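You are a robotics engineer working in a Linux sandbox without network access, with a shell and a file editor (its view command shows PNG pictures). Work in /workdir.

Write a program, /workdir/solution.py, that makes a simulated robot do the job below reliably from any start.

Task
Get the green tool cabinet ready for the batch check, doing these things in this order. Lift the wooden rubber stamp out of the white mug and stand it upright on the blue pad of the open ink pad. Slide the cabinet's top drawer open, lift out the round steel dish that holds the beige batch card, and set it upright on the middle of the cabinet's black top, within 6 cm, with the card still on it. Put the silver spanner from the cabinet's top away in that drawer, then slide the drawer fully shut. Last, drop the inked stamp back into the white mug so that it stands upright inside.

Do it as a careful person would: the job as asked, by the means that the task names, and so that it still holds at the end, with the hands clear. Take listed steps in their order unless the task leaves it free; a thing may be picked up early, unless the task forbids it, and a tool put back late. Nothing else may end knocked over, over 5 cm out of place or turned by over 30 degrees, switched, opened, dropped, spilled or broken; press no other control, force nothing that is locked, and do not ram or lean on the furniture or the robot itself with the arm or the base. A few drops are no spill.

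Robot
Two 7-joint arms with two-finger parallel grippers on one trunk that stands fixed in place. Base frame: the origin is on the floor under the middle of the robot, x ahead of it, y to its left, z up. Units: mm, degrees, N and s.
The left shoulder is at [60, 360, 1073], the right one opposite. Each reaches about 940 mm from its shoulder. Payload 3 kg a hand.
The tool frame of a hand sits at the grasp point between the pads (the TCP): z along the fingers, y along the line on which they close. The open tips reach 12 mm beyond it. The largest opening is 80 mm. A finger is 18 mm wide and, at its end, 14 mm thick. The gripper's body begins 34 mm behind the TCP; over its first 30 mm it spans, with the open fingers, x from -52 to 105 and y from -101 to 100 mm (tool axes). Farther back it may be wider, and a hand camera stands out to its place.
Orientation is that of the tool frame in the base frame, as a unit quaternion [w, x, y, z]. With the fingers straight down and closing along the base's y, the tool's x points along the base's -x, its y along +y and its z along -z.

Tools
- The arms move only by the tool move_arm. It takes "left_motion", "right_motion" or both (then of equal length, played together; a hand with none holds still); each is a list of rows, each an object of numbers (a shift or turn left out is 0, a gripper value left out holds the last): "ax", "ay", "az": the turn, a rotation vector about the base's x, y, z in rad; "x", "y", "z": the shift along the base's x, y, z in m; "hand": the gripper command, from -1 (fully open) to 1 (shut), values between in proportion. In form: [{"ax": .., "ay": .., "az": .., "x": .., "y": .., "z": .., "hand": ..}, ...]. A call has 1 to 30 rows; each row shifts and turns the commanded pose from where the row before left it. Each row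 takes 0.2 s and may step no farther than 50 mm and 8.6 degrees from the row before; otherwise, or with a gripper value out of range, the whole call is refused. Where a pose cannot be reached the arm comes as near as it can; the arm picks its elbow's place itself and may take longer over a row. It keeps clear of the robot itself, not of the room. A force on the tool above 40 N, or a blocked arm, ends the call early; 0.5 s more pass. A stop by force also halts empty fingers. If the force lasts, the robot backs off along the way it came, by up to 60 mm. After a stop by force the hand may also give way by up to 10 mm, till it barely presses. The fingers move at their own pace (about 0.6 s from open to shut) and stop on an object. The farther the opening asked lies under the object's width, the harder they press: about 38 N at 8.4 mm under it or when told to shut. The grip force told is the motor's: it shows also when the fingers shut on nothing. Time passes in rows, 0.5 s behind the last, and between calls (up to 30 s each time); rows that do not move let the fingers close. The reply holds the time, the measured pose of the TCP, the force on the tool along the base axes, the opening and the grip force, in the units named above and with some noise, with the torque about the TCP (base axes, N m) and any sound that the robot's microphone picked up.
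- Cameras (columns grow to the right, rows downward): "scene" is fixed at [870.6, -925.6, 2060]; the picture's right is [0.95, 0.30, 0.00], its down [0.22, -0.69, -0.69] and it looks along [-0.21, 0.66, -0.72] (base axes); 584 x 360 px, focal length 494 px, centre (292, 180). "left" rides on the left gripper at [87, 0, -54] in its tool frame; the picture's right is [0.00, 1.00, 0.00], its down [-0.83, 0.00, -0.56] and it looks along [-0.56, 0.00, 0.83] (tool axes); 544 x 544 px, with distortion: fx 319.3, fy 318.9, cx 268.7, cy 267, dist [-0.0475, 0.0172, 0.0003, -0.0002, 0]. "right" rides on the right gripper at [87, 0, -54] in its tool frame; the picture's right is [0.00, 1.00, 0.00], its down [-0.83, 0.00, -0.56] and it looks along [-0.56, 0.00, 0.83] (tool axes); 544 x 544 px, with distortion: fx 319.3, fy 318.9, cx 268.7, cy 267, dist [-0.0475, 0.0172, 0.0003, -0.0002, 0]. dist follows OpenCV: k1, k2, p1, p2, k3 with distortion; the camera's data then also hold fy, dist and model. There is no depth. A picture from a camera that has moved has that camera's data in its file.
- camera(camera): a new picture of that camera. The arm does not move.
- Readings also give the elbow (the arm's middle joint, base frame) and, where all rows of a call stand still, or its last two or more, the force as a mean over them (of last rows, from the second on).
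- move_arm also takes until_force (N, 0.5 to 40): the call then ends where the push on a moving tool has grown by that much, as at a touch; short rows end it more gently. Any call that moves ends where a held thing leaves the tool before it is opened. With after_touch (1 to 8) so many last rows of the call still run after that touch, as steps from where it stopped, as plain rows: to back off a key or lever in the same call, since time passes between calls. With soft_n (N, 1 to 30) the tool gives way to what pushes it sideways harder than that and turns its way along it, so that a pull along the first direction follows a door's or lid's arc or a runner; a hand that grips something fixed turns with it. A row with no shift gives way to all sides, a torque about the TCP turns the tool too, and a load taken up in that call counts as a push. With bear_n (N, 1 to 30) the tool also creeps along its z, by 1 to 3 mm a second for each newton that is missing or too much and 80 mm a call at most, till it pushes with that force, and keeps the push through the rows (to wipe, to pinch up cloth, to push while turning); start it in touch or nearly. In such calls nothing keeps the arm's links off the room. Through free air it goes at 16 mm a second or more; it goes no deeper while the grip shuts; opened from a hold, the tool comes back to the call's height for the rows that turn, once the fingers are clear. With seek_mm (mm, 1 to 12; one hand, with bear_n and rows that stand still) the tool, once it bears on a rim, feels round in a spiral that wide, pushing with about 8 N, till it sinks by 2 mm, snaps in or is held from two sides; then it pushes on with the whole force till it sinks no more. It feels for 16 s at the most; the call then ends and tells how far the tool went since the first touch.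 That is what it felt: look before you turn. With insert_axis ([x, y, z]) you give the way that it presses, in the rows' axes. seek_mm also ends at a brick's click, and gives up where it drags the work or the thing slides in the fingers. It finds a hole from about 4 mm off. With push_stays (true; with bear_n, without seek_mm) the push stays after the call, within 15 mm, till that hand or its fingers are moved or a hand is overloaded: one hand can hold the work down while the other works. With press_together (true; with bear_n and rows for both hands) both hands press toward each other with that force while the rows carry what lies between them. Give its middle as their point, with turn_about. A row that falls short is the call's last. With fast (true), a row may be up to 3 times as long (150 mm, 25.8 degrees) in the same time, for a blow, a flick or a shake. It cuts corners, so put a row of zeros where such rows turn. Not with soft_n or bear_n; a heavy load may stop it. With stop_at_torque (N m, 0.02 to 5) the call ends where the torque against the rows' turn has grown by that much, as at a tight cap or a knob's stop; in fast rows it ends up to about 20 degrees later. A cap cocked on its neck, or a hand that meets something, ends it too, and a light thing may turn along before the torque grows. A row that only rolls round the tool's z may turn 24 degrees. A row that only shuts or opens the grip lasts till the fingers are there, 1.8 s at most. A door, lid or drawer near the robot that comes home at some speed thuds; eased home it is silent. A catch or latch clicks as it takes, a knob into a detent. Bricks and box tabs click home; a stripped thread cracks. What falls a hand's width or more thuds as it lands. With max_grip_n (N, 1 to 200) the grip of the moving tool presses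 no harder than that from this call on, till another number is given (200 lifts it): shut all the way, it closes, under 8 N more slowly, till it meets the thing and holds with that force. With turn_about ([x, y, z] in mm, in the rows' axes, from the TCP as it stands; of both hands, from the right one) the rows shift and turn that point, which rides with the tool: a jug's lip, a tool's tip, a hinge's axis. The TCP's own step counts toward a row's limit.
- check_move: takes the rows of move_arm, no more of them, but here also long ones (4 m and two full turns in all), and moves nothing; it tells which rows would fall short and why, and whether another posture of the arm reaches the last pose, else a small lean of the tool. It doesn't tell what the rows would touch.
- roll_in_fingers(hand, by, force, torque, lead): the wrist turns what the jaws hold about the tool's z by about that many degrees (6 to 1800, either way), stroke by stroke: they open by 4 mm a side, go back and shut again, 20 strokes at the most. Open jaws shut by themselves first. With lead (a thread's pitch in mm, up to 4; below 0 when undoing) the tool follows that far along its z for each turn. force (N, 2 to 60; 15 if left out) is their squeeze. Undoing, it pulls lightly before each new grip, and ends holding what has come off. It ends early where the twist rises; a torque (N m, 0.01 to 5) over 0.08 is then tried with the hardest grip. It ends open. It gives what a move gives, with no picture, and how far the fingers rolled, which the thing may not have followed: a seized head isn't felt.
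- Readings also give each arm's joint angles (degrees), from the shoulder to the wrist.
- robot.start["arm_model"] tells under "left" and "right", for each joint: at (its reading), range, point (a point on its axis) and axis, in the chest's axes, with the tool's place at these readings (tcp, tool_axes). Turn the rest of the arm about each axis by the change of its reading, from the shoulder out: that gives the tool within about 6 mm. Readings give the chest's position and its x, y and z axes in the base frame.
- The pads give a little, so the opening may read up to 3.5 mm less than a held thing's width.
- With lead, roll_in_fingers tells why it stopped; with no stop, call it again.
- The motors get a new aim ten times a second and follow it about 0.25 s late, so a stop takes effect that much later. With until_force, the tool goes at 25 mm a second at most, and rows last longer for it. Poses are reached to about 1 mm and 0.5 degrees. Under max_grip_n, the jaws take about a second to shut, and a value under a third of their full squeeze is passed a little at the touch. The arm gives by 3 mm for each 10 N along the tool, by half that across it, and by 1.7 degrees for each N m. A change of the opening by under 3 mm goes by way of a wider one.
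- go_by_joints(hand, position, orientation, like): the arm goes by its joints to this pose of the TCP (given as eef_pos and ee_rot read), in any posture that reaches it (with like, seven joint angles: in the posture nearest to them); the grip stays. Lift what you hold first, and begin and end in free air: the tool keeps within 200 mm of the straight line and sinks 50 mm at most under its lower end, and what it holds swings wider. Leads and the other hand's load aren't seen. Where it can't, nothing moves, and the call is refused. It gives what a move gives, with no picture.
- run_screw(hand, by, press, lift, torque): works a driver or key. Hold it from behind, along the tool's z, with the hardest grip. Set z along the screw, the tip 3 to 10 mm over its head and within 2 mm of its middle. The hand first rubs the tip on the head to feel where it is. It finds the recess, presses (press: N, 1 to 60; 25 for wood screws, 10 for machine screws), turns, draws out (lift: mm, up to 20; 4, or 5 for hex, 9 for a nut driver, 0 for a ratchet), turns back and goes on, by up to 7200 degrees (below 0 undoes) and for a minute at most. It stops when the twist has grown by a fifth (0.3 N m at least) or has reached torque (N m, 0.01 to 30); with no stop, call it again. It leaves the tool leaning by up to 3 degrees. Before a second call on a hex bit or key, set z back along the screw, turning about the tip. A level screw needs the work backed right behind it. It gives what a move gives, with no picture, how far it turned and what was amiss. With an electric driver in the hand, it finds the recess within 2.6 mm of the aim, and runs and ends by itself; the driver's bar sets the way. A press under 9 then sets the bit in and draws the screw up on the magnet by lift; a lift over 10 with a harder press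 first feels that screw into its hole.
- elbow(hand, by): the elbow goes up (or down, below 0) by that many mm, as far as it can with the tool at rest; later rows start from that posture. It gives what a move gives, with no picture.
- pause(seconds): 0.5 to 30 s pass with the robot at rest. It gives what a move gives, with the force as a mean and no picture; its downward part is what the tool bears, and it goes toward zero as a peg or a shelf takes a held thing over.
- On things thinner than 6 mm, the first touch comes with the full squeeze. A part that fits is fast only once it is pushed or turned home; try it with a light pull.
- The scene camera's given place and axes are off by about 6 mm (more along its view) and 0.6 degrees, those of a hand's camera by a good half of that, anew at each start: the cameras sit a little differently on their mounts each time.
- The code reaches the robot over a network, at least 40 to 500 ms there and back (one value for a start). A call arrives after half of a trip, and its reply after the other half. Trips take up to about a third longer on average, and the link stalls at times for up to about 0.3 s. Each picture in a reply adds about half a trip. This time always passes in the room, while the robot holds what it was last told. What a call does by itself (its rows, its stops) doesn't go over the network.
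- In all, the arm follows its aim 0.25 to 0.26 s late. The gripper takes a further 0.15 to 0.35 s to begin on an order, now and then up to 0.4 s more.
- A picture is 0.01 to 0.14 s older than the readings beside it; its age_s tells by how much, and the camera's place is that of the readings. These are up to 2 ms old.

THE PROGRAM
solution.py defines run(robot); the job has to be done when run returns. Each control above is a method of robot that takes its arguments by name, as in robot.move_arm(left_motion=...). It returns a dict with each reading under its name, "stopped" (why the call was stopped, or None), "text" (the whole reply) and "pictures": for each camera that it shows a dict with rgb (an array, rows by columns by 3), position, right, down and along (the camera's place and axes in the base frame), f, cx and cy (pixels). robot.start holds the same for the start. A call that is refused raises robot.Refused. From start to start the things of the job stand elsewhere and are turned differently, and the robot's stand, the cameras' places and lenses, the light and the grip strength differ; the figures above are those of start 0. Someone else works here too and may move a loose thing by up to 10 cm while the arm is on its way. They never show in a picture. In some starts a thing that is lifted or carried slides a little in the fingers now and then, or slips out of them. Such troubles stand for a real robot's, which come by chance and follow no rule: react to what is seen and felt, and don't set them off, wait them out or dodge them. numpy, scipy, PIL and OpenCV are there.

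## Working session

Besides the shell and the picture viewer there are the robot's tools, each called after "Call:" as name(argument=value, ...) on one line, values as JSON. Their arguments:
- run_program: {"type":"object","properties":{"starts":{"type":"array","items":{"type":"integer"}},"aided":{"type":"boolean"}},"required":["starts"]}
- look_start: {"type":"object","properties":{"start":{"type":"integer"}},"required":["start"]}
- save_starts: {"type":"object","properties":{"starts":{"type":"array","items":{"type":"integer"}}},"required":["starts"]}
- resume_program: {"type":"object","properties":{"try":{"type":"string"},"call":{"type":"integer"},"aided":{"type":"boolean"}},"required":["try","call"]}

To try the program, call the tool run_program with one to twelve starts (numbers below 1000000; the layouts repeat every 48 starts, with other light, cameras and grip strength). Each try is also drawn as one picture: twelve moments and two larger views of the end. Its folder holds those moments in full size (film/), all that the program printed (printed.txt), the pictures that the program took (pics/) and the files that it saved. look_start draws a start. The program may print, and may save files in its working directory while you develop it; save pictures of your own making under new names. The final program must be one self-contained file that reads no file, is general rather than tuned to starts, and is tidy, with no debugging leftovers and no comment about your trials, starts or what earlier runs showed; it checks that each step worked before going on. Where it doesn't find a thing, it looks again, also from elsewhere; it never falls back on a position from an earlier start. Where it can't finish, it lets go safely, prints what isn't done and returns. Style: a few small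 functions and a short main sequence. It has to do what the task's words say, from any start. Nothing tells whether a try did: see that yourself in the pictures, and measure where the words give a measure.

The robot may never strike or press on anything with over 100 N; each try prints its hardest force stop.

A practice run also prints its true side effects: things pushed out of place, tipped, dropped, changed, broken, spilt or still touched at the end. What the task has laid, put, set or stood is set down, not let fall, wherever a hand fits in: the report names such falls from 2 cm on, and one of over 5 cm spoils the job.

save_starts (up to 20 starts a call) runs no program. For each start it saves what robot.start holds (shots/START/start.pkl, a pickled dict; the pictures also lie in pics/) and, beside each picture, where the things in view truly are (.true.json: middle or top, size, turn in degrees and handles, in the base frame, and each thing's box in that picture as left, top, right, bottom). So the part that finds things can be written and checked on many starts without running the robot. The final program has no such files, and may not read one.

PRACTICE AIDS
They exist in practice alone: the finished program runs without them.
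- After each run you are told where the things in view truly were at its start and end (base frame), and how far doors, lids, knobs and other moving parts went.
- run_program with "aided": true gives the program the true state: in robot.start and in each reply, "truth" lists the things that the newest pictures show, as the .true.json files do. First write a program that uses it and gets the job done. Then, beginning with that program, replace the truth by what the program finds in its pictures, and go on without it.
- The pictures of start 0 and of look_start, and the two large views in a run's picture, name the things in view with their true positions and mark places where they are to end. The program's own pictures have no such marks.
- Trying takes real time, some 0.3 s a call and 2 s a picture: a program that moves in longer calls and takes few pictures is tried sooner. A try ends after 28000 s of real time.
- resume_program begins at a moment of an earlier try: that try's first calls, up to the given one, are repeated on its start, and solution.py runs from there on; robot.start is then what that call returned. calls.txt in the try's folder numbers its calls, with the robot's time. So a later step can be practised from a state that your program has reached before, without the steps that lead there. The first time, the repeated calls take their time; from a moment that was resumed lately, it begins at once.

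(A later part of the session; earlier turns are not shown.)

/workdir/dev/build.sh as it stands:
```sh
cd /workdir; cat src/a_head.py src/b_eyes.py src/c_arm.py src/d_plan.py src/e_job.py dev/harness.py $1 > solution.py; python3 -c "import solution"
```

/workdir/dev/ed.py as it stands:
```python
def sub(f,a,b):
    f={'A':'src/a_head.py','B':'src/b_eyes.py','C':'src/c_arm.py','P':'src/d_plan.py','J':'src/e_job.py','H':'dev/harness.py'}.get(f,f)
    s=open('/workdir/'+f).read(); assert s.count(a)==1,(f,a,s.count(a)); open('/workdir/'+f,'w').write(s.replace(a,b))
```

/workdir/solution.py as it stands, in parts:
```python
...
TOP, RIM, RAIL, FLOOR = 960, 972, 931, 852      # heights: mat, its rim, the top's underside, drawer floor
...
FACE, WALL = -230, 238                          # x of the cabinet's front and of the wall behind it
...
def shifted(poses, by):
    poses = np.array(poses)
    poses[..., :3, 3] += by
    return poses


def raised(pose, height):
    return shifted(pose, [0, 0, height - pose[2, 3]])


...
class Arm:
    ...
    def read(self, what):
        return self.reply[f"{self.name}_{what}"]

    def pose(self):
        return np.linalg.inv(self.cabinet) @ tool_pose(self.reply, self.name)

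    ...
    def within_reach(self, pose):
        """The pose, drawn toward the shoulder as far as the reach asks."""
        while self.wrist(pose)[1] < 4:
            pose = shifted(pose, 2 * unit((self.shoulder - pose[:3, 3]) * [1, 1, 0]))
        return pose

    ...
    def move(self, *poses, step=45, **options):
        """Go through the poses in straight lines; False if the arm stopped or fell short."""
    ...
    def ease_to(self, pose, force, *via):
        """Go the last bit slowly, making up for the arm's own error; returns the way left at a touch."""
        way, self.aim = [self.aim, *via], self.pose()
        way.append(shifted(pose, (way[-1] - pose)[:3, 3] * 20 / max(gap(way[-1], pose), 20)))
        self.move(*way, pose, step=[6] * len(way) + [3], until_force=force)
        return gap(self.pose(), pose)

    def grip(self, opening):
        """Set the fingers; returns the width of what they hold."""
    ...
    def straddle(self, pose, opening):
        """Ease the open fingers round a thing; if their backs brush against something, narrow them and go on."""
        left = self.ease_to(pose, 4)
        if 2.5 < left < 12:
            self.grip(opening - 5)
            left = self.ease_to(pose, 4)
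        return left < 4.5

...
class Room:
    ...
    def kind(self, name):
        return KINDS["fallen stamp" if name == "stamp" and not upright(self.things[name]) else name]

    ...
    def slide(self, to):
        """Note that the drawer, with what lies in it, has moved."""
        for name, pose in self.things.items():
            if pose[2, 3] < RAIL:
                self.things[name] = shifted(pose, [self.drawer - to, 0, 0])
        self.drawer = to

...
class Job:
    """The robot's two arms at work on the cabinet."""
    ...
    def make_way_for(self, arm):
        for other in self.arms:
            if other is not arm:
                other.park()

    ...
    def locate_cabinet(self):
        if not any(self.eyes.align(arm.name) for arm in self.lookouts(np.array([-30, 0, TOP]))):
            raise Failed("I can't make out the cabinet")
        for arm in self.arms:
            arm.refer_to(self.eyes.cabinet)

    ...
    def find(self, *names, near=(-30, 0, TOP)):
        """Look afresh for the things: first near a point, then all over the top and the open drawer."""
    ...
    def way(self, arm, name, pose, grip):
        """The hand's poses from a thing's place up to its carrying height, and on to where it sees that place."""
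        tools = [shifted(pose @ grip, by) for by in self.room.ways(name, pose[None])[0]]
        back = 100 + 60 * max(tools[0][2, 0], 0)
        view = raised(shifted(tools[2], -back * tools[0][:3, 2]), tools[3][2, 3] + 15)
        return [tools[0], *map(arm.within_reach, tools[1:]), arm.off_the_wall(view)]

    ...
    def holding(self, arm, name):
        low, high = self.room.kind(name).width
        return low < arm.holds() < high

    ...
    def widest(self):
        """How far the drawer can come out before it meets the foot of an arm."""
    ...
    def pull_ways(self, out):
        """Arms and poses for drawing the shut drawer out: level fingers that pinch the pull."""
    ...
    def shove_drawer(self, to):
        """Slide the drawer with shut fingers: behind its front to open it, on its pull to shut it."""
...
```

```bash
cd /workdir && cat src/e_job.py
```

```text
# ---------------------------------------------------------------------------------------- doing

class Job:
    """The robot's two arms at work on the cabinet."""

    def __init__(self, robot):
        self.robot, self.room = robot, Room()
        self.eyes = Eyes(robot, self.room)
        self.arms = [Arm(robot, name, self.eyes.cabinet) for name in ("left", "right")]

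    def make_way_for(self, arm):
        for other in self.arms:
            if other is not arm:
                other.park()

    def stand_clear(self):
        """Set down whatever is still in a hand, and take both hands away."""
        for arm in self.arms:
            if arm.holds() > 0.5:
                arm.ease_to(raised(arm.aim, FLOOR), 3)
                arm.grip(40)
            arm.park()

    def lookouts(self, target):
        """Send one hand after another to one place after another from which it sees a point."""
        for azimuth, arm in product((0, 55, -55), sorted(self.arms, key=lambda arm: np.linalg.norm(arm.shoulder - target))):
            self.make_way_for(arm)
            if arm.fly(arm.lookout(target, azimuth)):
                yield arm

    def locate_cabinet(self):
        if not any(self.eyes.align(arm.name) for arm in self.lookouts(np.array([-30, 0, TOP]))):
            raise Failed("I can't make out the cabinet")
        for arm in self.arms:
            arm.refer_to(self.eyes.cabinet)

    def look(self, arm, *wanted):
        """Whether a hand's camera sees all the wanted things from where it is."""
        return set(wanted) <= self.eyes.survey(self.eyes.view(arm.name), *wanted)

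    def find(self, *names, near=(-30, 0, TOP)):
        """Look afresh for the things: first near a point, then all over the top and the open drawer."""
        missing, drawer = set(names), [(FACE - self.room.drawer / 2, y, FLOOR) for y in (-150, 150)]
        for target in [near, (0, -200, TOP), (0, 200, TOP)] + (drawer if self.room.drawer > 50 else []):
            for arm in islice(self.lookouts(np.array(target, float)), 3):
                missing -= self.eyes.survey(self.eyes.view(arm.name), *missing)
                if not missing:
                    return
        raise Failed("I can't find the " + " and the ".join(missing))

    def way(self, arm, name, pose, grip):
        """The hand's poses from a thing's place up to its carrying height, and on to where it sees that place."""
        tools = [shifted(pose @ grip, by) for by in self.room.ways(name, pose[None])[0]]
        back = 100 + 60 * max(tools[0][2, 0], 0)
        view = raised(shifted(tools[2], -back * tools[0][:3, 2]), tools[3][2, 3] + 15)
        return [tools[0], *map(arm.within_reach, tools[1:]), arm.off_the_wall(view)]

    def look_from(self, arm, view, name):
        """Whether a thing shows from a pose of the hand, or else from farther off."""
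        farther = shifted(view, (self.room.things[name] - view @ at(z=220))[:3, 3])
        farther = arm.off_the_wall(raised(farther, max(farther[2, 3], view[2, 3] + 20)))
        return any(arm.move(pose) and self.look(arm, name) for pose in (view, farther))

    def holding(self, arm, name):
        low, high = self.room.kind(name).width
        return low < arm.holds() < high

    def pick(self, arm, name, grip, missed):
        """Take a thing up; False if it wasn't where expected or didn't come along."""
        kind, things, expected = self.room.kind(name), self.room.things, self.room.things[name]
        view = self.way(arm, name, expected, grip)[-1]
        self.make_way_for(arm)
        arm.grip(kind.opening)
        if arm.fly(raised(view, HIGH)) and self.look_from(arm, view, name):
            if change(things[name], expected) > 16:
                return False
            *way, view = self.way(arm, name, things[name], grip)
            if (arm.move(raised(way[2], way[3][2, 3]), way[2], way[1], step=25) and arm.straddle(way[0], kind.opening)
                    and arm.grip(0) and self.holding(arm, name)):
                arm.move(*way[1:], step=20)
                if self.holding(arm, name):
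                    return True
            else:
                missed.append(way[0])
            self.let_go(arm, name)
        else:
            missed.append(expected @ grip)
        self.find(name, near=expected[:3, 3])
        return False

    def let_go(self, arm, name):
        arm.grip(self.room.kind(name).opening - 2)
        arm.move(arm.within_reach(raised(arm.aim, max(arm.aim[2, 3], 1100))), step=25)

    def carry(self, arm, name, goal):
        arm.glide(goal, self.room.via(name, arm.aim[:3, 3], goal[:3, 3]))
        return self.holding(arm, name)

    def regrip(self, arm, name, grip, *wanted):
        """Look with a thing in the hand; returns the grip as it is now, and whether the wanted things showed."""
        view, pose = self.eyes.view(arm.name), arm.pose() @ np.linalg.inv(grip)
        if name == "stamp":
            pose = self.eyes.stamp_in_hand(view, pose)
        return np.linalg.inv(pose) @ arm.pose(), set(wanted) <= self.eyes.survey(view, *wanted, **{name: pose})

    def bring_over(self, arm, name, grip, goals, marks):
        """Carry the held thing over the best goal, looking on the way for the things that mark it; returns the way
        down and the grip, or None if the thing is lost, the marks don't show or no goal can be reached."""
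        heights, looking = [0, 70, 140], ()
        for left in range(6, -1, -1):
            grip, seen = self.regrip(arm, name, grip, *looking)
            looking = marks = () if looking and seen else marks
            worth, poses = self.room.best_goals(arm, name, grip[None], goals())
            if worth[0] < -100 or marks and not heights:
                return None
            *_, above, view = way = self.way(arm, name, poses[0], grip)
            if marks:
                aside = 100 * view[:3, 1] * np.sign((arm.aim / 2 - view)[:2, 3] @ view[:2, 1] + 1e-6)
                above = arm.off_the_wall(arm.in_the_open(shifted(view, aside + [0, 0, heights.pop(0)])))
            elif change(above, arm.aim) < 20 or not left:
                return way, grip
            if not self.carry(arm, name, above):
                return None

    def set_down(self, arm, name, way, grip):
        """Lower the held thing till it touches; unless it has met something too early, let go and look at it."""
        goal, _, near, above, view = way
        beyond = 2 if FLOOR + 5 < (goal @ np.linalg.inv(grip))[2, 3] < RAIL else 12
        if arm.move(above, raised(above, min(above[2, 3], goal[2, 3] + 110)), step=25):
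            early = arm.ease_to(shifted(goal, [0, 0, -beyond]), 3, near) - beyond
            log("early", early)
            if early < self.room.kind(name).sag and self.holding(arm, name):
                pose = arm.pose() @ np.linalg.inv(grip)
                if self.room.in_mug(pose):
                    arm.move(shifted(arm.aim, [0, 0, 6]))       # lower down, opening fingers would jam in the mug
                self.let_go(arm, name)
                self.room.things[name] = pose
                if not self.look_from(arm, view, name):
                    self.find(name, near=pose[:3, 3])
                return True
        if self.holding(arm, name):
            arm.move(raised(arm.aim, above[2, 3]), above, step=20)
        return False

    def put(self, arm, name, grip, goals, marks):
        """Set the held thing down at the best of the goals, or else on a free place; False if it fell."""
        for aims, signs in [(goals, marks)] * 3 + [(lambda: self.room.spare(self.arms, name), ())] * 2:
            over = self.bring_over(arm, name, grip, aims, signs)
            if over and self.set_down(arm, name, *over):
                return True
            if not self.holding(arm, name):
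                break
        else:
            arm.ease_to(raised(arm.aim, FLOOR), 3)
        self.let_go(arm, name)
        self.find(name, *marks, near=(*arm.aim[:2, 3], TOP))
        return False

    def loosen(self, name):
        """Slide a thing that the fingers can't get round to where they can; False if there is no way."""
        room = self.room
        if room.roomy(self.arms, name) or room.kind(name) is KINDS["stamp"]:
            return False
        for nudge in room.hooks() if name == "dish" else room.nudges(self.arms, name):
            if self.shove(*nudge, room.obstacles([name])):
                self.find(name, near=room.things[name][:3, 3])
                return True
        return False

    def bring(self, name, goals, done, *marks):
        """Set a thing down at one of the goals, even if it has fallen there; if need be, first stand it up,
        slide it clear or set it down halfway."""
        room, missed, nudges, laid, halfway = self.room, [], 0, True, False
        for _ in range(20):
            if laid and done():
                return
            aims, signs = (goals, marks) if upright(room.things[name]) else (lambda: room.standing(self.arms), ())
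            worth, arm, grip = room.plan(self.arms, name, aims(), missed)
            log("plan", name, round(worth, 1), arm and arm.name, upright(room.things[name]))
            if worth < 10 and nudges < 5 and self.loosen(name):
                nudges += 1
                continue
            stops = room.halfway(self.arms, name, aims()) if arm and worth < (-50 if halfway and laid else 8) else None
            detour = stops and room.plan(self.arms, name, stops, missed)
            halfway = bool(detour) and detour[0] > worth + 6
            if halfway:
                log("plan relay", name, round(detour[0], 1), detour[1] and detour[1].name)
                (worth, arm, grip), aims, signs = detour, lambda: stops, ()
            if worth < -100:
                break
            laid = self.pick(arm, name, grip, missed) and self.put(arm, name, grip, aims, signs)
            if laid:
                missed.clear()
        if not done():
            raise Failed(f"I can't get the {name} to its place")

    def shove(self, starts, costs, by, solids):
        """Set the shut fingers down at the easiest of the poses and slide them; returns how far they went."""
        tools, plans = np.array([shifted(starts, t * by) for t in (0, 0.5, 1)]), []
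        for arm, other in (self.arms, self.arms[::-1]):
            free = np.minimum(clearance(arm.body(tools), solids + self.room.surfaces() + [cylinder(other.shoulder, 170, 0, 1500)]),
                              clearance(placed(tools, HAND), [cylinder(arm.shoulder, 130, 0, 1500)]))
            ease = np.minimum(arm.slack(tools), 3 * free).min(0).clip(None, 60)
            plans += [(room - cost, arm, start) for room, cost, start in np.broadcast(ease, costs, range(len(starts)))
                      if room > 0 and cost < 100]
        way = unit(by)
        for worth, arm, index in sorted(plans, key=lambda plan: -plan[0])[:4]:
            start = starts[index]
            log("shove", worth, arm.name, start[:3, 3], start[:3, 2], by)
            self.make_way_for(arm)
            if not arm.fly(raised(start, HIGH)):
                continue
            arm.grip(0)
            if arm.move(shifted(start, [0, 0, 30]), step=25) and arm.ease_to(start, 4) < 6:
                arm.move(shifted(start, by - 25 * way), shifted(start, by), step=(5, 2), until_force=14)
                went = (arm.pose() - start)[:3, 3] @ way
                arm.move(shifted(arm.aim, -8 * way), shifted(arm.aim, -8 * way + [0, 0, 130]), step=25)
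                return went
            arm.move(shifted(start, [0, 0, 130]))
        return 0

    def widest(self):
        """How far the drawer can come out before it meets the foot of an arm."""
        widest = TRAVEL
        for x, y, _ in (arm.shoulder for arm in self.arms):
            aside = max(abs(y) - 313, 0)
            if aside < 85:
                widest = min(widest, LIP - x - np.sqrt(85 ** 2 - aside ** 2))
        return widest - 7 * (200 < widest < TRAVEL)

    def pull_ways(self, out):
        """Arms and poses for drawing the shut drawer out: level fingers that pinch the pull."""
        def strain(choice):
            arm, y, azimuth = choice
            wrists = [[LIP - x - 207, y - 3.5 * azimuth, PULL] - arm.shoulder for x in (0, out)]
            return max(abs(np.linalg.norm(wrists, axis=1) - 480)) + 5 * abs(azimuth)

        for arm, y, azimuth in sorted(product(self.arms, range(-250, 251, 50), (0, -15, 15)), key=strain)[:30]:
            roll = 90 if arm.shoulder[1] > y else -90
            way = [at(LIP + x, y, PULL + z) @ hand_down(azimuth, lean, roll) for x, z, lean in
                   [(-45, 200, 45), (-30, 0, 90), (3, 0, 90), (3 - out, 0, 90), (-25 - out, 0, 90), (-25 - out, 200, 45)]]
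            if arm.can_move(*way):
                log("pull", arm.name, y, azimuth)
                yield arm, way

    def pull_drawer(self, out):
        self.make_way_for(None)
        for arm, (above, before, start, end, behind, away) in self.pull_ways(out):
            arm.grip(50)
            if arm.move(above, before) and arm.ease_to(start, 5) < 6 and 20 < arm.grip(0) < 28:
                start = arm.pose()
                arm.move(end, step=18)
                self.room.slide(start[0, 3] - arm.pose()[0, 3])
            arm.grip(50)
            back = arm.aim[:3, 3] - end[:3, 3]
            arm.move(shifted(behind, back), shifted(away, back))
            log("drawer", self.room.drawer)
            if self.room.drawer > out - 15:
                return
            arm.park()
        raise Failed("the drawer doesn't come out")

    def shove_drawer(self, to):
        """Slide the drawer with shut fingers: behind its front to open it, on its pull to shut it."""
        room = self.room
        way, touch, lean = (-1, INSIDE_FRONT + 9, 0) if to > room.drawer else (1, LIP - 15, 22)
        for _ in range(3):
            starts = np.array([at(touch - room.drawer - 15 * way, y, PULL + lean / 3 - 2) @ hand_down(0, lean, roll)
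                               for y, roll in grid(range(-240, 241, 40), (0, 180))])
            length = abs(to - room.drawer) + (15 if to else 25)
            went = self.shove(starts, abs(starts[:, 1, 3]) / 20, np.array([way * length, 0, 0]), room.bulk())
            room.slide(room.drawer - way * max(went - 15, 0))
            log("drawer", room.drawer)
            if abs(room.drawer - to) < 8:
                return
        raise Failed("the drawer doesn't slide all the way")


def ink_stamp(job):
    room = job.room
    job.locate_cabinet()
    job.find("mug", "stamp", "pad", "spanner")
    job.bring("stamp", room.on_pad, room.stamp_on_pad, "pad")


def open_drawer(job):
    job.pull_drawer(min(AJAR, job.widest()))
    if job.widest() > job.room.drawer + 8:
        job.shove_drawer(job.widest())


def centre_dish(job):
    job.bring("dish", job.room.on_middle, lambda: gap(job.room.things["dish"], at(z=TOP)) < 52)


def move_dish(job):
    job.find("dish", near=(FACE - job.room.drawer / 2, 0, FLOOR))
    centre_dish(job)


def stow_spanner(job):
    job.bring("spanner", job.room.into_drawer, lambda: job.room.things["spanner"][2, 3] < RAIL)


def shut_drawer(job):
    job.shove_drawer(0)
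    del job.room.things["spanner"]


def return_stamp(job):
    for _ in range(2):
        job.find("mug", "stamp", "dish")
        centre_dish(job)
        job.bring("stamp", job.room.into_mug, job.room.stamp_in_mug, "mug")


STEPS = [("stand the stamp on the ink pad", ink_stamp), ("open the top drawer", open_drawer),
         ("set the dish on the middle of the top", move_dish), ("put the spanner in the drawer", stow_spanner),
         ("shut the drawer", shut_drawer), ("put the stamp back in the mug", return_stamp)]


def run(robot):
    job, left = Job(robot), list(STEPS)
    try:
        while left:
            left[0][1](job)
            left.pop(0)
    except (Failed, robot.Refused) as why:
        print(f"Stopped: {why}. Not done:", "; ".join(name for name, _ in left))
    job.stand_clear()
```

```bash
cd /workdir && cat dev/brief.sh; cat dev/drops.py; cat dev/harness.py; sh dev/brief.sh runs/027_start2 | cut -c1-200 | head -150
```

```text
for d in "$@"; do echo == $d; grep -E "^(plan|shove|REFUSED|Stopped|cabinet|early|drawer|cpu|pull)|WRONG|stopped|reach|left the|slid|thud|heard" $d/log.txt | grep -v "hand): touch" | grep -v "was None" | cut -c1-220; cat $d/printed.txt; done

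# ---- dev: let the stamp fall at awkward places and recover it
def _run(robot):
    job=Job(robot); room=job.room; job.locate_cabinet(); job.find("mug","stamp","pad","spanner")
    rng=np.random.default_rng(int(abs(robot.start['left_eef_pos'][0])*10)+SEED)
    for what in SPOTS:
        T=room.things; a=rng.uniform(0,360)
        p={'wall':at(rng.uniform(130,160),rng.uniform(-120,120),TOP),'mug':T['mug']@at(yaw=a)@at(rng.uniform(70,90)),'mugrim':T['mug']@at(yaw=a)@at(35),
           'pad':T['pad']@at(yaw=a)@at(40),'front':at(-150,rng.uniform(-200,250),TOP),'spanner':T['spanner'],'side':at(rng.uniform(-100,50),265,TOP)}[what]
        goals=np.array([at(p[0,3],p[1,3],TOP+90,yaw) for yaw in rng.uniform(0,360,6)]),np.zeros(6)
        for _ in range(4):
            worth,arm,grip=room.plan(job.arms,'stamp',room.anywhere(job.arms,'stamp',[at()]),[])
            w2=room.plan(job.arms,'stamp',goals,[])
            if w2[0]>-20: worth,arm,grip=w2
            if job.pick(arm,'stamp',grip,[]): break
        pose=room.best_goals(arm,'stamp',grip[None],goals)[1][0]
        job.carry(arm,'stamp',arm.within_reach(pose@grip))
        if what not in ('mugrim',):
            tilt=turn('z',rng.uniform(0,360)); tilt=tilt@turn('x',28)@tilt.T; t=arm.aim.copy(); t[:3,:3]=tilt[:3,:3]@t[:3,:3]
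            if arm.can_move(t) and clearance(arm.body(t),room.obstacles(['stamp'])+room.surfaces())>5: arm.move(t)
        arm.grip(50); log('plan DROP',what,show(p))
        try:
            job.find('stamp',near=p[:3,3]); log('plan LIES',show(room.things['stamp']),'true',NOW['truth'].get('stamp') and show(np.linalg.inv(job.eyes.cabinet)@NOW['truth']['stamp'][0]))
            spots=room.anywhere(job.arms,'stamp',[at()])
            job.bring('stamp',lambda:spots,lambda:upright(room.things['stamp']) and min(gap(room.things['stamp'],q) for q in spots[0])<30)
            print(what,'recovered')
        except Failed as e: print(what,'FAILED',e); break
    job.stand_clear()
SEED=0; SPOTS=['pad','mug','wall','front','spanner','mugrim']



# ---- development harness
import pickle, time
np.set_printoptions(precision=1, suppress=True, linewidth=200)
NOW={}
def truth_poses(truth):
    N={'rubber stamp':'stamp','enamel mug':'mug','spanner':'spanner','steel parts dish':'dish'}; out={}
    for t in truth:
        n=N.get(t['name'])
        if t['name']=='ink pad' and 'top' in t: n='pad'; p=at(*t['top'],t['yaw'])
        elif n is None: continue
        elif n=='stamp':
            c=np.array(t['centre']); p=at(*c,t['yaw'])
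            if t['tilt']>3:
                z=unit(np.array(t['handles'][0])-c); x=unit(p[:3,0]-z*(z@p[:3,0])+[0,0,1e-3]); p[:3,:3]=np.c_[x,np.cross(z,x),z]
            p=p@at(z=-39)
        else:
            p=at(*t['centre'][:2],t['foot_top_z'][0]+(2 if n=='spanner' else 0),t['yaw'])
            if n=='mug': p=p@at(-15.5)
        out[n]=(p,t.get('tilt',0))
    return out
def show(p): return '%s y%d'%(np.round(p[:3,3]).astype(int),yaw_of(p))+(' t%d'%np.degrees(np.arccos(p[2,2].clip(-1,1))) if p[2,2]<.998 else '')
def log(*a):
    if a[0] in ('   see','   held'):
        name,score,pose=('stamp',*a[1:]) if a[0]=='   held' else a[1:4]; wanted=a[0]=='   held' or a[4]; a=[a[0],name+'!'*wanted,'%.2f'%score]
        if score<.3 and not wanted: return
        if pose is not None:
            a.append(show(pose)); T=NOW.get('truth',{}).get(name)
            if T:
                t=np.linalg.inv(NOW['job'].eyes.cabinet)@T[0]; a.append('err %s'%(pose-t)[:3,3])
                if gap(pose,t)>5 and score>LOOKS[name].least or T[1]>3: a.append(('WRONG ' if gap(pose,t)>5 else '')+'true %s tilt %d'%(show(t),T[1]))
    print(*a, file=open('log.txt', 'a'))
class Spy:
    def __init__(s, robot): s._r=robot; s.start=robot.start; s.Refused=robot.Refused; s.n=0; s.keep(robot.start)
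    def keep(s,r):
        if r.get('pictures'):
            pickle.dump({k:v for k,v in r.items() if k!='text'},open('shot%03d.pkl'%s.n,'wb')); NOW['truth']=truth_poses(r.get('truth',[]))
    def __getattr__(s, name):
        def call(**kw):
            try: r=getattr(s._r,name)(**kw)
            except s.Refused as e: log('REFUSED',name,e); raise
            s.n+=1
            if name=='camera':
                j=NOW.get('job'); r['state']=j and dict(things=dict(j.room.things),drawer=j.room.drawer,cabinet=j.eyes.cabinet,mount=j.eyes.mounts[kw['camera']])
                log('#%d'%s.n,'camera',kw['camera']); s.keep(r); return r
            if name=='check_move':
                if 'short' in r['text']: log('#%d'%s.n,'check',r['text'][:130])
                return r
            h=kw.get('hand') or ('left' if 'left_motion' in kw else 'right')
            rows=kw.get(h+'_motion',[]); j=NOW.get('job'); C=np.linalg.inv(j.eyes.cabinet) if j else np.eye(4)
            ex=[l.replace('the force on the tool changed by as much as was asked; the commanded pose now lies on the row\'s line, as far along as the tool got','touch')[:200] for l in r['text'].split('\n') if not l.startswith(('left_','right_','chest','clock','truth','stops so')) and 'joints allow' not in l]
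            log('#%d'%s.n,r['clock'],h[0].upper(),name[:4],len(rows),kw.get('until_force',''),(C@tool_pose(r,h))[:3,3],'F',np.round(r[h+'_wrist_force']).astype(int),'w',r[h+'_opening'],'q',np.round(r[h+'_joint angles']).astype(int),*ex)
            return r
        return call
_move=Arm.move
def _m(self,*poses,**kw):
    r=_move(self,*poses,**kw); e=self.pose()[:3,3]-poses[-1][:3,3]
    if np.linalg.norm(e)>3.5 and 'until_force' not in kw: log('      off',e,'lean',round(np.degrees(np.arccos(-poses[-1][2,2].clip(-1,1)))))
    return r
Arm.move=_m
_init=Job.__init__
def _i(self,robot): _init(self,robot); NOW['job']=self
Job.__init__=_i
_loc=Job.locate_cabinet
def _l(self):
    rough=self.eyes.cabinet; _loc(self); log('cabinet',self.eyes.cabinet[:2,3],'%.2f'%yaw_of(self.eyes.cabinet),'rough',rough[:2,3])
Job.locate_cabinet=_l
_run=run
def run(robot):
    t=time.process_time()
    try: _run(Spy(robot))
    finally: log('cpu',time.process_time()-t)
== runs/027_start2
cabinet [870.    0.1] 0.04 rough [864.9  -8.5]
   see stamp! 1.20 [-105 -203  964] y0 err [ 4. -3. -0.] WRONG true [-109 -200  964] y0 tilt 0
#18 check left hand would fall short: row 1 (row 1: the arm is stretched; short by 1.0 mm and 15.0 degrees; no clear posture reaches the las
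plan DROP pad [ 77 247 974] y45
plan LIES [ 10 118 976] y-84 t89 true [ 11 118 976] y-82 t90
plan stamp 24.7 left False
   see stamp! 0.98 [  6 115 976] y-83 t89 err [-4.3 -2.8 -0. ] WRONG true [ 11 118 976] y-82 t90 tilt 89
early 0.9600127186197742
   see mug 0.42 [-108 -209  960] y-8 err [ 1.3 -8.2 -0. ] WRONG true [-110 -201  960] y0 tilt 0
plan DROP mug [ -61 -138  960] y54
plan LIES [ -87 -112  976] y152 t89 true [ -87 -112  976] y-27 t90
plan stamp -189.3 right False
plan relay stamp 8.2 right
#61 116.8 R move 8  [ -74.4  -53.1 1127.3] F [ 0 -1  0] w 39.0 q [ 27  56  -6  26  -5  89 -13] right hand out of reach, approached as far as the arm can: row 2 (row 2: the arm is stretched; short by 1
plan stamp -195.0 right False
plan relay stamp 2.0 right
#71 136.6 R move 8  [ -73.6  -54.6 1127.5] F [ 0  0 -1] w 38.4 q [  20   56   19   27  -25   89 -189] right hand out of reach, approached as far as the arm can: row 2 (row 2: the arm is stretched; sho
plan stamp -196.1 right False
plan relay stamp -5.0 right
#81 159.8 R move 8  [ -73.9  -52.9 1128.1] F [0 0 0] w 38.6 q [ 27  57  -6  24  -4  89 -67] right hand out of reach, approached as far as the arm can: row 2 (row 2: the arm is stretched; short by 17.0
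plan stamp -212.7 right False
plan relay stamp -11.8 right
#91 177.6 R move 8  [ -73.9  -53.4 1126.5] F [ 0 -1 -1] w 38.6 q [ 26  56  -5  26  -5  89 -13] right hand out of reach, approached as far as the arm can: row 2 (row 2: the arm is stretched; short by 1
plan stamp -215.0 right False
plan relay stamp -18.1 right
#101 198.0 R move 8  [ -75.6  -52.2 1127.8] F [ 0  1 -1] w 38.1 q [  20   56   17   27  -24   90 -189] right hand out of reach, approached as far as the arm can: row 2 (row 2: the arm is stretched; sh
plan stamp -216.1 right False
plan relay stamp -24.8 right
#111 219.6 R move 8  [ -74.8  -52.6 1127.5] F [1 0 1] w 38.5 q [ 27  56  -7  26  -3  89 -67] right hand out of reach, approached as far as the arm can: row 2 (row 2: the arm is stretched; short by 17.
plan stamp -228.7 right False
plan relay stamp -31.8 right
#121 236.9 R move 8  [ -75.7  -53.8 1133.9] F [0 0 1] w 38.5 q [ 27  55  -5  27  -5  88 -13] right hand out of reach, approached as far as the arm can: row 1 (row 1: the arm is stretched; short by 5.0
plan stamp -234.8 right False
plan relay stamp -37.9 right
#131 257.4 R move 8  [ -75.7  -52.2 1127.7] F [1 0 0] w 38.7 q [  20   56   19   27  -26   90 -189] right hand out of reach, approached as far as the arm can: row 2 (row 2: the arm is stretched; short
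plan stamp -234.8 right False
plan relay stamp -45.4 right
#141 281.3 R move 8  [ -73.4  -53.9 1126. ] F [0 0 0] w 38.7 q [ 27  56  -6  27  -4  88 -68] right hand out of reach, approached as far as the arm can: row 2 (row 2: the arm is stretched; short by 15.
plan stamp -234.8 right False
plan relay stamp -50.3 right
plan stamp -238.6 right False
plan relay stamp -51.4 right
#172 340.4 R move 8  [ -77.3  -55.  1128.1] F [0 0 0] w 39.4 q [ 27  56  -7  26  -4  90 -36] right hand out of reach, approached as far as the arm can: row 2 (row 2: the arm is stretched; short by 20.
plan stamp -238.6 right False
plan relay stamp -53.2 right
#182 360.3 R move 8  [ -80.   -51.1 1131.8] F [ 0  0 -1] w 39.3 q [  22   57   12   24  -21   91 -186] right hand out of reach, approached as far as the arm can: row 1 (row 1: the arm is stretched; sh
plan stamp -238.6 right False
plan relay stamp -70.3 right
plan stamp -238.6 right False
plan relay stamp -66.4 right
#213 423.4 R move 8  [ -78.9  -56.3 1125.5] F [1 0 0] w 39.8 q [ 27  57  -4  25  -7  91 -32] right hand out of reach, approached as far as the arm can: row 2 (row 2: the arm is stretched; short by 18.
plan stamp -238.6 right False
plan relay stamp -72.8 right
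#223 444.2 R move 8  [ -84.6  -49.6 1132.6] F [-1  0  1] w 39.3 q [  23   54   10   28  -20   91 -182] right hand out of reach, approached as far as the arm can: row 1 (row 1: the arm is stretched; sh
plan stamp -238.6 right False
plan relay stamp -86.5 right
#233 465.0 R move 8  [ -82.4  -52.  1130. ] F [ 1  0 -1] w 39.5 q [ 26  59  -3  19  -8  94 -32] right hand out of reach, approached as far as the arm can: row 1 (row 1: the arm is stretched; short by 
plan stamp -238.6 right False
plan relay stamp -92.9 right
#243 485.2 R move 8  [ -78.6  -54.1 1124. ] F [0 0 0] w 39.2 q [  23   55    8   28  -17   90 -183] right hand out of reach, approached as far as the arm can: row 2 (row 2: the arm is stretched; short
plan stamp -238.6 right False
plan relay stamp -106.5 right
cpu 102.248309256
pad recovered
mug FAILED I can't get the stamp to its place
```

```bash
cd /workdir && ls runs/027_start2 runs/027_start2/film; cat dev/offl.py; cat dev/one.py; df -h /workdir | tail -1
```

```text
runs/027_start2:
calls.txt
film
film.png
log.txt
pics
printed.txt
shot000.pkl
shot003.pkl
shot006.pkl
shot010.pkl
shot022.pkl
shot026.pkl
shot031.pkl
shot033.pkl
shot039.pkl
shot045.pkl
shot056.pkl
shot060.pkl
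shot066.pkl
shot070.pkl
shot076.pkl
shot080.pkl
shot086.pkl
shot090.pkl
shot096.pkl
shot100.pkl
shot106.pkl
shot110.pkl
shot116.pkl
shot120.pkl
shot126.pkl
shot130.pkl
shot136.pkl
shot140.pkl
shot146.pkl
shot150.pkl
shot157.pkl
shot158.pkl
shot159.pkl
shot160.pkl
shot161.pkl
shot167.pkl
shot171.pkl
shot177.pkl
shot181.pkl
shot187.pkl
shot191.pkl
shot198.pkl
shot199.pkl
shot200.pkl
shot201.pkl
shot202.pkl
shot208.pkl
shot212.pkl
shot218.pkl
shot222.pkl
shot228.pkl
shot232.pkl
shot238.pkl
shot242.pkl
shot248.pkl
solution.py

runs/027_start2/film:
00_0s.png
01_23s.png
02_49s.png
03_79s.png
04_107s.png
05_134s.png
06_161s.png
07_207s.png
08_262s.png
09_326s.png
10_405s.png
11_502s.png
import sys; sys.path.insert(0,'/workdir'); sys.path.insert(0,'/workdir/dev')
import numpy as np, common
import solution as S
S.log=lambda *a:None
class R: pass
def job(s):
    r=R(); r.start=common.start(s); T=common.truth(s)
    top=T['tool cabinet top']; C=S.at(*top['top'][:2],0,top['yaw']+90)
    j=S.Job.__new__(S.Job); j.robot=r; j.room=S.Room(); j.arms=[S.Arm(r,n,C) for n in ('left','right')]
    j.room.things={n:np.linalg.inv(C)@p for n,(p,_) in S.truth_poses(T.values()).items()}
    return j
if __name__=='__main__':
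  for s in range(48):
    j=job(s); room=j.room; T=room.things
    if len(T)<4: print(s,'missing',list(T)); continue
    w=j.widest(); mug=T['mug'][:3,3]
    d=min(np.hypot(*(mug-a.shoulder)[:2]) for a in j.arms)
    take=max(room.ease(a,'stamp',T['stamp'][None],S.KINDS['stamp'].grips).max() for a in j.arms)
    T['stamp']=T['pad'].copy(); put=max(room.ease(a,'stamp',T['stamp'][None],S.KINDS['stamp'].grips).max() for a in j.arms)
    mid=room.on_middle()[1]
    T['dish']=S.at(z=960); room.drawer=w
    p=room.plan(j.arms,'spanner',room.into_drawer(),[])
    lean=np.degrees(np.arccos(-p[2][2,2])) if p[1] else -1
    print(s,'widest %d mug %d take %.0f pad %.0f mid %.0f'%(w,d,take,put,mid.min()),'spanner',T['spanner'][:2,3].round(),round(S.yaw_of(T['spanner'])),'worth %.0f'%p[0],p[1] and p[1].name,'lean %.0f'%lean, p[1] and round(p[2][0,3]))
import sys; sys.path.insert(0,'/workdir/dev')
from sv import *
tiles=[]
for a in sys.argv[1:]:
    run,n=a.split(':'); v,st,T=load(run,int(n))
    e=S.Eyes.__new__(S.Eyes); e.room=S.Room(); e.room.things={k:p for k,p in st['things'].items() if k!='stamp'}; e.room.drawer=st['drawer']
    tr=T['stamp'][0]; print(a,'true',S.show(tr),'%.2f'%v.stamp_matcher(tr,v.clear)([tr])[0], 'share',v.share(S.placed(tr,S.LOOKS['stamp'].shape[:,:3])))
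    for *place,w in e.places(v,'stamp',e.room.things):
        p,s=v.search(S.LOOKS['stamp'],*place,None)
        if s: print('   ',S.show(p),'%.2f'%s,w)
    for p,s,w in e.odd_rests(v): print('   odd',S.show(p),'%.2f'%s)
    tiles.append(tile(v,[tr],S.placed(tr,[[0,0,35]])[0],70))
    rgb=v.rgb; v.rgb=np.dstack([v.maps[S.WOOD],v.maps[S.BRIGHT],v.clear*0.3])*255; tiles.append(tile(v,[],S.placed(tr,[[0,0,35]])[0],70))
sheet(tiles,'/tmp/m.png')
/dev/vda        252G  6.1G   76G   8% /
```

```bash
cd /workdir && grep -n "" runs/027_start2/log.txt | sed -n '60,135p' | cut -c1-260
```

```text
60:   see mug 0.42 [-108 -209  960] y-8 err [ 1.3 -8.2 -0. ] WRONG true [-110 -201  960] y0 tilt 0
61:   see stamp! 1.03 [  3  27 960] y30 err [ 1.4 -3.  -0. ]
62:#40 79.2 L move 2  [ -42.6   97.9 1221.5] F [0 0 0] w 37.2 q [-14  37  42  69   9  46 -49]
63:#41 82.1 L go_b 0  [-373.6  562.  1350.2] F [ 0 -1  0] w 37.2 q [-27  -9   2  87   0 102   0]
64:#42 83.6 R move 1  [-375.3 -562.7 1349.9] F [0 0 0] w 38.4 q [-25  -9   0  87   0 102   0]
65:#43 86.1 R go_b 0  [ -68.9    6.6 1220.1] F [0 0 1] w 38.4 q [  3  33  34  73 -43  36  34]
66:#44 87.2 R move 2  [ -70.3    4.6 1140.4] F [0 0 1] w 38.4 q [  4  34  28  81 -49  26  42]
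67:#45 camera right
68:   see pad 0.72 [ 48 220 974] y59 err [ 0.3  1.1 -0. ]
69:   see stamp! 1.04 [  3  29 960] y31 err [ 0.5 -0.5 -0. ]
70:#46 90.9 R move 8  [   2.4   29.5 1055. ] F [0 0 1] w 38.4 q [ 12  56  24  56 -48  27  36]
71:#47 93.4 R move 9 4 [   2.1   29.1 1031.1] F [1 1 0] w 38.4 q [ 13  57  22  56 -49  26  37]
72:#48 94.8 R move 1  [   2.1   28.9 1031. ] F [0 0 0] w 30.0 q [ 13  57  22  56 -49  26  37]
73:#49 96.9 R move 7  [   0.    28.2 1123.9] F [0 0 0] w 30.0 q [ 11  54  29  52 -47  35  31]
74:#50 99.7 R move 7  [ -59.9 -138.9 1120.2] F [0 0 0] w 30.0 q [-29  35  51  96 -36  16   7]
75:#52 101.4 R move 4  [ -61.2 -138.2 1120.5] F [0 0 0] w 30.0 q [-36  47  67  88 -18  34   1]
76:#53 103.2 R move 1  [ -61.2 -138.9 1120.8] F [1 0 0] w 49.8 q [-37  47  67  88 -18  34   1]
77:plan DROP mug [ -61 -138  960] y54
78:#54 104.4 R move 3  [ -61.2 -140.5 1220.8] F [ 0 -1 -1] w 49.8 q [-35  44  70  77 -16  46   3]
79:#55 107.3 R go_b 0  [-291.2 -138.  1370.2] F [ 0 -1  0] w 49.8 q [27  3 -3 72 -3 97 23]
80:#56 camera right
81:   see mug 0.65 [-106 -204  960] y0 err [ 3.2 -1.3 -0. ]
82:   see pad 0.99 [ 50 219 974] y59 err [ 1.6  0.4 -0. ]
83:   see spanner 0.93 [-156   13  960] y127 err [ 2.7  0.2 -0. ]
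84:   see stamp! 0.76 [ -87 -112  976] y152 t89 err [-0.2 -0.1 -0. ] true [ -87 -112  976] y-27 t90 tilt 89
85:plan LIES [ -87 -112  976] y152 t89 true [ -87 -112  976] y-27 t90
86:plan stamp -189.3 right False
87:plan relay stamp 8.2 right
88:#57 111.6 R move 1  [-291.  -138.  1370.1] F [1 0 0] w 39.0 q [27  3 -3 72 -3 97 24]
89:#58 113.5 R go_b 0  [-121.2  -65.2 1220.4] F [0 0 0] w 39.0 q [ 29  40  -6  39  -6  92 -12]
90:#59 114.7 R move 3  [ -88.8  -47.9 1136.9] F [0 0 1] w 39.0 q [ 28  47  -6  40  -5  84 -11]
91:      off [-2.3  2.7  1. ] lean 13
92:#60 camera right
93:   see spanner 0.40 [-157   14  960] y126 err [ 1.8  0.7 -0. ]
94:   see stamp! 0.91 [ -86 -112  976] y154 t89 err [ 1.1 -0.7 -0. ] true [ -87 -112  976] y-27 t90 tilt 89
95:#61 116.8 R move 8  [ -74.4  -53.1 1127.3] F [ 0 -1  0] w 39.0 q [ 27  56  -6  26  -5  89 -13] right hand out of reach, approached as far as the arm can: row 2 (row 2: the arm is stretched; short by 14.0 mm and 1.0 degrees)
96:      off [-13.6   3.7 121.4] lean 13
97:#62 118.1 R move 1  [ -74.5  -53.  1127.1] F [0 0 1] w 37.6 q [ 27  56  -6  26  -5  89 -13]
98:#63 119.2 R move 1  [ -80.2  -54.1 1128.4] F [0 0 0] w 37.6 q [ 29  49 -10  40  -2  83 -13]
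99:#64 120.4 R move 3  [-116.1  -69.8 1220.6] F [ 0  0 -1] w 37.6 q [ 30  42 -10  38  -2  91 -14]
100:#65 122.4 R go_b 0  [-317.9 -111.9 1369.6] F [-1  0  0] w 37.6 q [30  0 -2 76 -4 96 28]
101:#66 camera right
102:   see mug 0.65 [-106 -204  960] y0 err [ 3.5 -1.3 -0. ]
103:   see pad 0.97 [ 50 219 974] y59 err [ 1.9  0.6 -0. ]
104:   see spanner 0.91 [-156   13  960] y127 err [ 3.1  0.3 -0. ]
105:   see stamp! 0.84 [ -87 -111  976] y152 t89 err [-0.2  0.  -0. ] true [ -87 -112  976] y-27 t90 tilt 89
106:plan stamp -195.0 right False
107:plan relay stamp 2.0 right
108:#67 127.2 R move 1  [-317.6 -111.8 1369.5] F [ 0  0 -1] w 44.3 q [31  0 -2 76 -4 96 28]
109:#68 133.1 R go_b 0  [-121.   -63.7 1220.1] F [0 0 0] w 38.4 q [  17   42   21   39  -25   93 -187]
110:#69 134.4 R move 3  [ -87.8  -50.6 1136.3] F [ 0 -1  0] w 38.4 q [  17   48   20   41  -25   85 -185]
111:#70 camera right
112:   see spanner 0.66 [-159   13  960] y126 err [-0.2  0.3 -0. ]
113:   see stamp! 0.90 [ -85 -110  976] y154 t89 err [ 2.3  1.1 -0. ] true [ -87 -112  976] y-27 t90 tilt 89
114:#71 136.6 R move 8  [ -73.6  -54.6 1127.5] F [ 0  0 -1] w 38.4 q [  20   56   19   27  -25   89 -189] right hand out of reach, approached as far as the arm can: row 2 (row 2: the arm is stretched; short by 16.0 mm and 1.0 degrees)
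115:      off [-13.9   0.4 121.6] lean 13
116:#72 138.2 R move 1  [ -74.2  -54.1 1128. ] F [0 0 0] w 37.5 q [  20   56   19   26  -26   90 -189]
117:#73 139.8 R move 1  [ -79.5  -55.1 1128.9] F [ 1 -1  0] w 37.5 q [  14   51   27   38  -31   86 -186]
118:#74 141.9 R move 3  [-117.   -69.  1219.9] F [ 0  0 -1] w 37.5 q [  14   43   28   37  -30   94 -187]
119:#75 147.8 R go_b 0  [-316.8 -111.5 1369.5] F [0 0 0] w 37.5 q [22  0  7 76 -4 96 28]
120:#76 camera right
121:   see mug 0.65 [-107 -204  960] y0 err [ 3.1 -1.1 -0. ]
122:   see pad 0.97 [ 50 219 974] y60 err [ 1.6  0.5 -0. ]
123:   see spanner 0.91 [-156   13  960] y127 err [ 2.8  0.2 -0. ]
124:   see stamp! 0.85 [ -87 -111  976] y152 t89 err [-0.1  0.1 -0. ] true [ -87 -112  976] y-27 t90 tilt 89
125:plan stamp -196.1 right False
126:plan relay stamp -5.0 right
127:#77 152.6 R move 1  [-316.7 -111.4 1369.5] F [ 0  0 -1] w 41.4 q [22  0  7 76 -4 96 28]
128:#78 155.7 R go_b 0  [-120.7  -64.3 1219.7] F [ 0 -1  0] w 38.6 q [ 28  40  -5  40  -6  91 -66]
129:#79 156.9 R move 3  [ -85.9  -49.9 1136.3] F [0 1 0] w 38.6 q [ 27  48  -4  40  -6  84 -65]
130:#80 camera right
131:   see spanner 0.47 [-158   14  960] y127 err [ 0.7  1.3 -0. ]
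132:   see stamp! 0.87 [ -85 -112  976] y154 t89 err [ 2.4 -0.5 -0. ] true [ -87 -112  976] y-27 t90 tilt 89
133:#81 159.8 R move 8  [ -73.9  -52.9 1128.1] F [0 0 0] w 38.6 q [ 27  57  -6  24  -4  89 -67] right hand out of reach, approached as far as the arm can: row 2 (row 2: the arm is stretched; short by 17.0 mm and 1.0 degrees)
134:      off [-13.8   3.4 122.2] lean 13
135:#82 161.1 R move 1  [ -73.9  -53.  1128.2] F [0 0 0] w 37.8 q [ 27  57  -6  24  -4  89 -67]
```

```bash
cd /workdir && for s in 19 0 7 43; do sh dev/brief.sh runs/027_start$s | cut -c1-170 | awk 'NR<=44' ; done
```

```text
== runs/027_start19
cabinet [755.4 471.6] 44.87 rough [759.7 475.1]
plan DROP pad [191 218 974] y-5
   see stamp! 0.76 [202 207 965] y-112 t22 err [ 0.9 -0.3 -7.6] WRONG true [201 207 973] y62 t18 tilt 19
plan LIES [202 207 965] y-112 t22 true [201 207 973] y62 t18
plan stamp -2.2 left False
   see stamp! 0.86 [212 203 960] y-119 err [ 11.3  -3.8 -13. ] WRONG true [201 207 973] y62 t18 tilt 19
plan stamp 11.4 left True
   see stamp! 0.86 [213 204 960] y-118 err [ 12.3  -3.5 -13. ] WRONG true [201 207 973] y62 t18 tilt 19
   held stamp! 0.80 [ 200  211 1054] y-100 t12 err [20.1 -0.8 -9.9] WRONG true [ 180  212 1063] y70 t38 tilt 36
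   held stamp! 0.79 [-105  193 1057] y68 t10 err [-13.5   2.   -3.1] WRONG true [ -92  191 1060] y-127 t25 tilt 26
early 5.498181597750921
plan DROP mug [-65 -38 960] y88
plan LIES [-105   15  976] y177 t89 true [-102   13  976] y176 t90
plan stamp 17.7 left False
   held stamp! 0.71 [-100   13 1108] y-169 t83 err [ 1.2 -0.5 -7.1] WRONG true [-102   14 1115] y178 t90 tilt 89
   held stamp! 0.71 [-112  202 1052] y-46 err [-7.2 -0.1 -3.1] WRONG true [-105  202 1055] y-58 t5 tilt 6
early -0.6151731907925875
plan DROP wall [131  -1 960] y0
plan LIES [ 107 -107  976] y82 t89 true [ 108 -106  976] y82 t90
plan stamp -267.9 left False
shove -24.574989318847656 left [185.7 -88.8 976.1] [ 0.6 -0.4 -0.7] [-57.2 -23.9   0. ]
plan stamp -256.2 left False
plan relay stamp 15.1 left
#113 287.9 L move 9  [  95.7 -132.  1122.9] F [ 0  0 -1] w 39.0 q [  -1   62   -3   23  -16   70 -142] left hand out of reach, approached as far as the arm can: row 3 (ro
plan stamp -263.5 left False
plan relay stamp 1.8 left
#123 311.7 L move 9  [  94.9 -133.2 1125.2] F [0 0 0] w 39.2 q [  2  58 -14  31  -6  66  64] left hand out of reach, approached as far as the arm can: row 3 (row 3: the a
plan stamp -263.5 left False
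plan relay stamp 1.8 left
#133 332.6 L move 9  [  96.9 -132.2 1124.2] F [ 1  0 -1] w 39.4 q [  0  58  -8  30 -11  66  10] left hand out of reach, approached as far as the arm can: row 3 (row 3: th
plan stamp -276.4 left False
plan relay stamp -6.1 left
#143 355.0 L move 9  [  94.9 -133.1 1123.3] F [ 1  0 -1] w 39.5 q [  -1   62   -3   23  -16   70 -142] left hand out of reach, approached as far as the arm can: row 3 (ro
plan stamp -283.5 left False
plan relay stamp -18.2 left
#153 379.4 L move 9  [  96.6 -132.4 1123.8] F [ 0 -1  0] w 39.2 q [  2  59 -14  29  -6  67  63] left hand out of reach, approached as far as the arm can: row 3 (row 3: th
plan stamp -283.5 left False
plan relay stamp -18.2 left
#163 400.0 L move 9  [  96.8 -132.4 1124.9] F [ 1  0 -1] w 39.7 q [  1  61 -12  24  -7  69   9] left hand out of reach, approached as far as the arm can: row 3 (row 3: th
plan stamp -296.4 left False
shove 1.193642287691432 left [ 168.1 -120.8  976.1] [ 0.6 -0.4 -0.7] [-57.2 -23.9   0. ]
plan stamp -256.5 left False
plan relay stamp 13.6 left
== runs/027_start0
cabinet [752.9 117.3] 44.97 rough [753.6 118.6]
   see pad! 0.89 [ 69 254 974] y155 err [-5.7  1.  -0. ] WRONG true [ 75 253 974] y155 tilt 0
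   see stamp! 0.86 [ -33 -197  964] y0 err [-4.4  3.8 -0. ] WRONG true [ -28 -201  964] y0 tilt 0
#18 check right hand would fall short: row 1 (row 1: the arm is stretched; short by 1.0 mm and 22.0 degrees; no clear posture reaches the la
plan DROP pad [ 30 247 974] y-169
   see pad 0.87 [ 70 254 974] y154 err [-5.4  0.8 -0. ] WRONG true [ 75 254 974] y155 tilt 0
   see stamp! 0.79 [-30 237 960] y156 err [-8.   3.5 -4.5] WRONG true [-22 234 965] y-24 t9 tilt 9
plan LIES [-30 237 960] y156 true [-22 234 965] y-24 t9
plan stamp 30.8 left True
   see stamp! 0.85 [-25 233 960] y158 err [-2.9 -0.8 -4.5] WRONG true [-22 234 965] y-24 t9 tilt 9
early -0.15912059765889452
plan DROP mug [  50 -180  960] y12
   see stamp! 0.79 [ 126 -185  976] y-122 t89 err [-9.1  9.1 -0. ] WRONG true [ 136 -194  976] y57 t90 tilt 89
plan LIES [ 126 -185  976] y-122 t89 true [ 136 -194  976] y57 t90
plan stamp -inf None False
cpu 19.466582121000002
pad recovered
mug FAILED I can't get the stamp to its place
== runs/027_start7
cabinet [917.   48.1] -0.04 rough [917.1  52. ]
plan DROP pad [-37 146 974] y-86
   see stamp! 0.72 [130 152 976] y25 t89 err [-10.   -2.3  -0. ] WRONG true [140 154 976] y-158 t90 tilt 89
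plan LIES [130 152 976] y25 t89 true [140 154 976] y-158 t90
plan stamp -inf None False
cpu 8.171068332
pad FAILED I can't get the stamp to its place
== runs/027_start43
cabinet [ 819.8 -102.9] -0.29 rough [ 819.9 -106.4]
plan DROP pad [-75 162 974] y144
   see stamp! 0.80 [ 77  -8 995] y-136 t108 err [-5.9  0.2  2.1] WRONG true [ 83  -8 993] y-149 t106 tilt 108
plan LIES [ 77  -8 995] y-136 t108 true [ 83  -8 993] y-149 t106
plan stamp -inf None False
shove -4.55741190845572 right [ 69.   39.3 976.1] [ 0.7 -0.2 -0.7] [ 42.4 -45.2  -0. ]
#29 59.8 R move 21 14 [ 82.1  25.2 975. ] F [1 1 0] w 13.9 q [  33   62  -23   53  -18   35 -123] stopped in row 6 (right hand): the force on the tool passed its limit at
plan stamp -inf None False
shove 18.821117401123047 right [ 54.1   1.2 976.1] [ 0.7 -0.1 -0.7] [ 48.7 -38.4  -0. ]
plan stamp -inf None False
cpu 14.35843767
pad FAILED I can't get the stamp to its place
```

```bash
cd /workdir && cp -r src src_bak4 && cat dev/ed.py && python3 - <<'E'
import sys; sys.path.insert(0,'dev')
from ed import sub
sub('J',"""            if (arm.move(raised(way[2], way[3][2, 3]), way[2], way[1], step=25) and arm.straddle(way[0], kind.opening)
                    and arm.grip(0) and self.holding(arm, name)):""","""            above = arm.within_reach(raised(way[2], way[3][2, 3]))
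            if (arm.move(above, way[2], way[1], step=25) and arm.straddle(way[0], kind.opening)
                    and arm.grip(0) and self.holding(arm, name)):""")
E
cat > dev/shake.py <<'E'

# ---- dev: does rocking the drawer move the dish?
def _run(robot):
    job=Job(robot); room=job.room; job.locate_cabinet()
    job.make_way_for(None)
    k=int(robot.start['pictures']['scene']['rgb'].astype(int).sum())%3
    pat=[[-45,-100,100,45],[-20,-40,-85,145,0],[-55,-130,130,55]][k]
    for arm,(above,before,start,end,behind,away) in job.pull_ways(170):
        arm.grip(50)
        if arm.move(above,before) and arm.ease_to(start,5)<6 and 20<arm.grip(0)<28:
            s0=arm.pose(); arm.move(shifted(arm.aim,[-15,0,0]),step=10)
            for i in range(3):
                rows=[dict(zip('xyz',(arm.cabinet[:3,0]*d/1000).tolist())) for d in pat]
                arm.reply=robot.move_arm(**{arm.name+'_motion':rows},fast=True)
                print(pat,arm.reply['clock'],arm.reply['stopped'],(s0-arm.pose())[:3,3],arm.read('opening'))
                if arm.reply['stopped']: arm.aim=arm.pose(); break
            arm.move(end,step=18); room.slide(s0[0,3]-arm.pose()[0,3])
        arm.grip(50); back=arm.aim[:3,3]-end[:3,3]; arm.move(shifted(behind,back),shifted(away,back)); break
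    job.shove_drawer(job.widest())
    job.find('dish',near=(FACE-room.drawer/2,0,FLOOR)); print('dish',room.things['dish'][:2,3]+[room.drawer,0])
E
sh dev/build.sh dev/shake.py
```

```text
def sub(f,a,b):
    f={'A':'src/a_head.py','B':'src/b_eyes.py','C':'src/c_arm.py','P':'src/d_plan.py','J':'src/e_job.py','H':'dev/harness.py'}.get(f,f)
    s=open('/workdir/'+f).read(); assert s.count(a)==1,(f,a,s.count(a)); open('/workdir/'+f,'w').write(s.replace(a,b))
```

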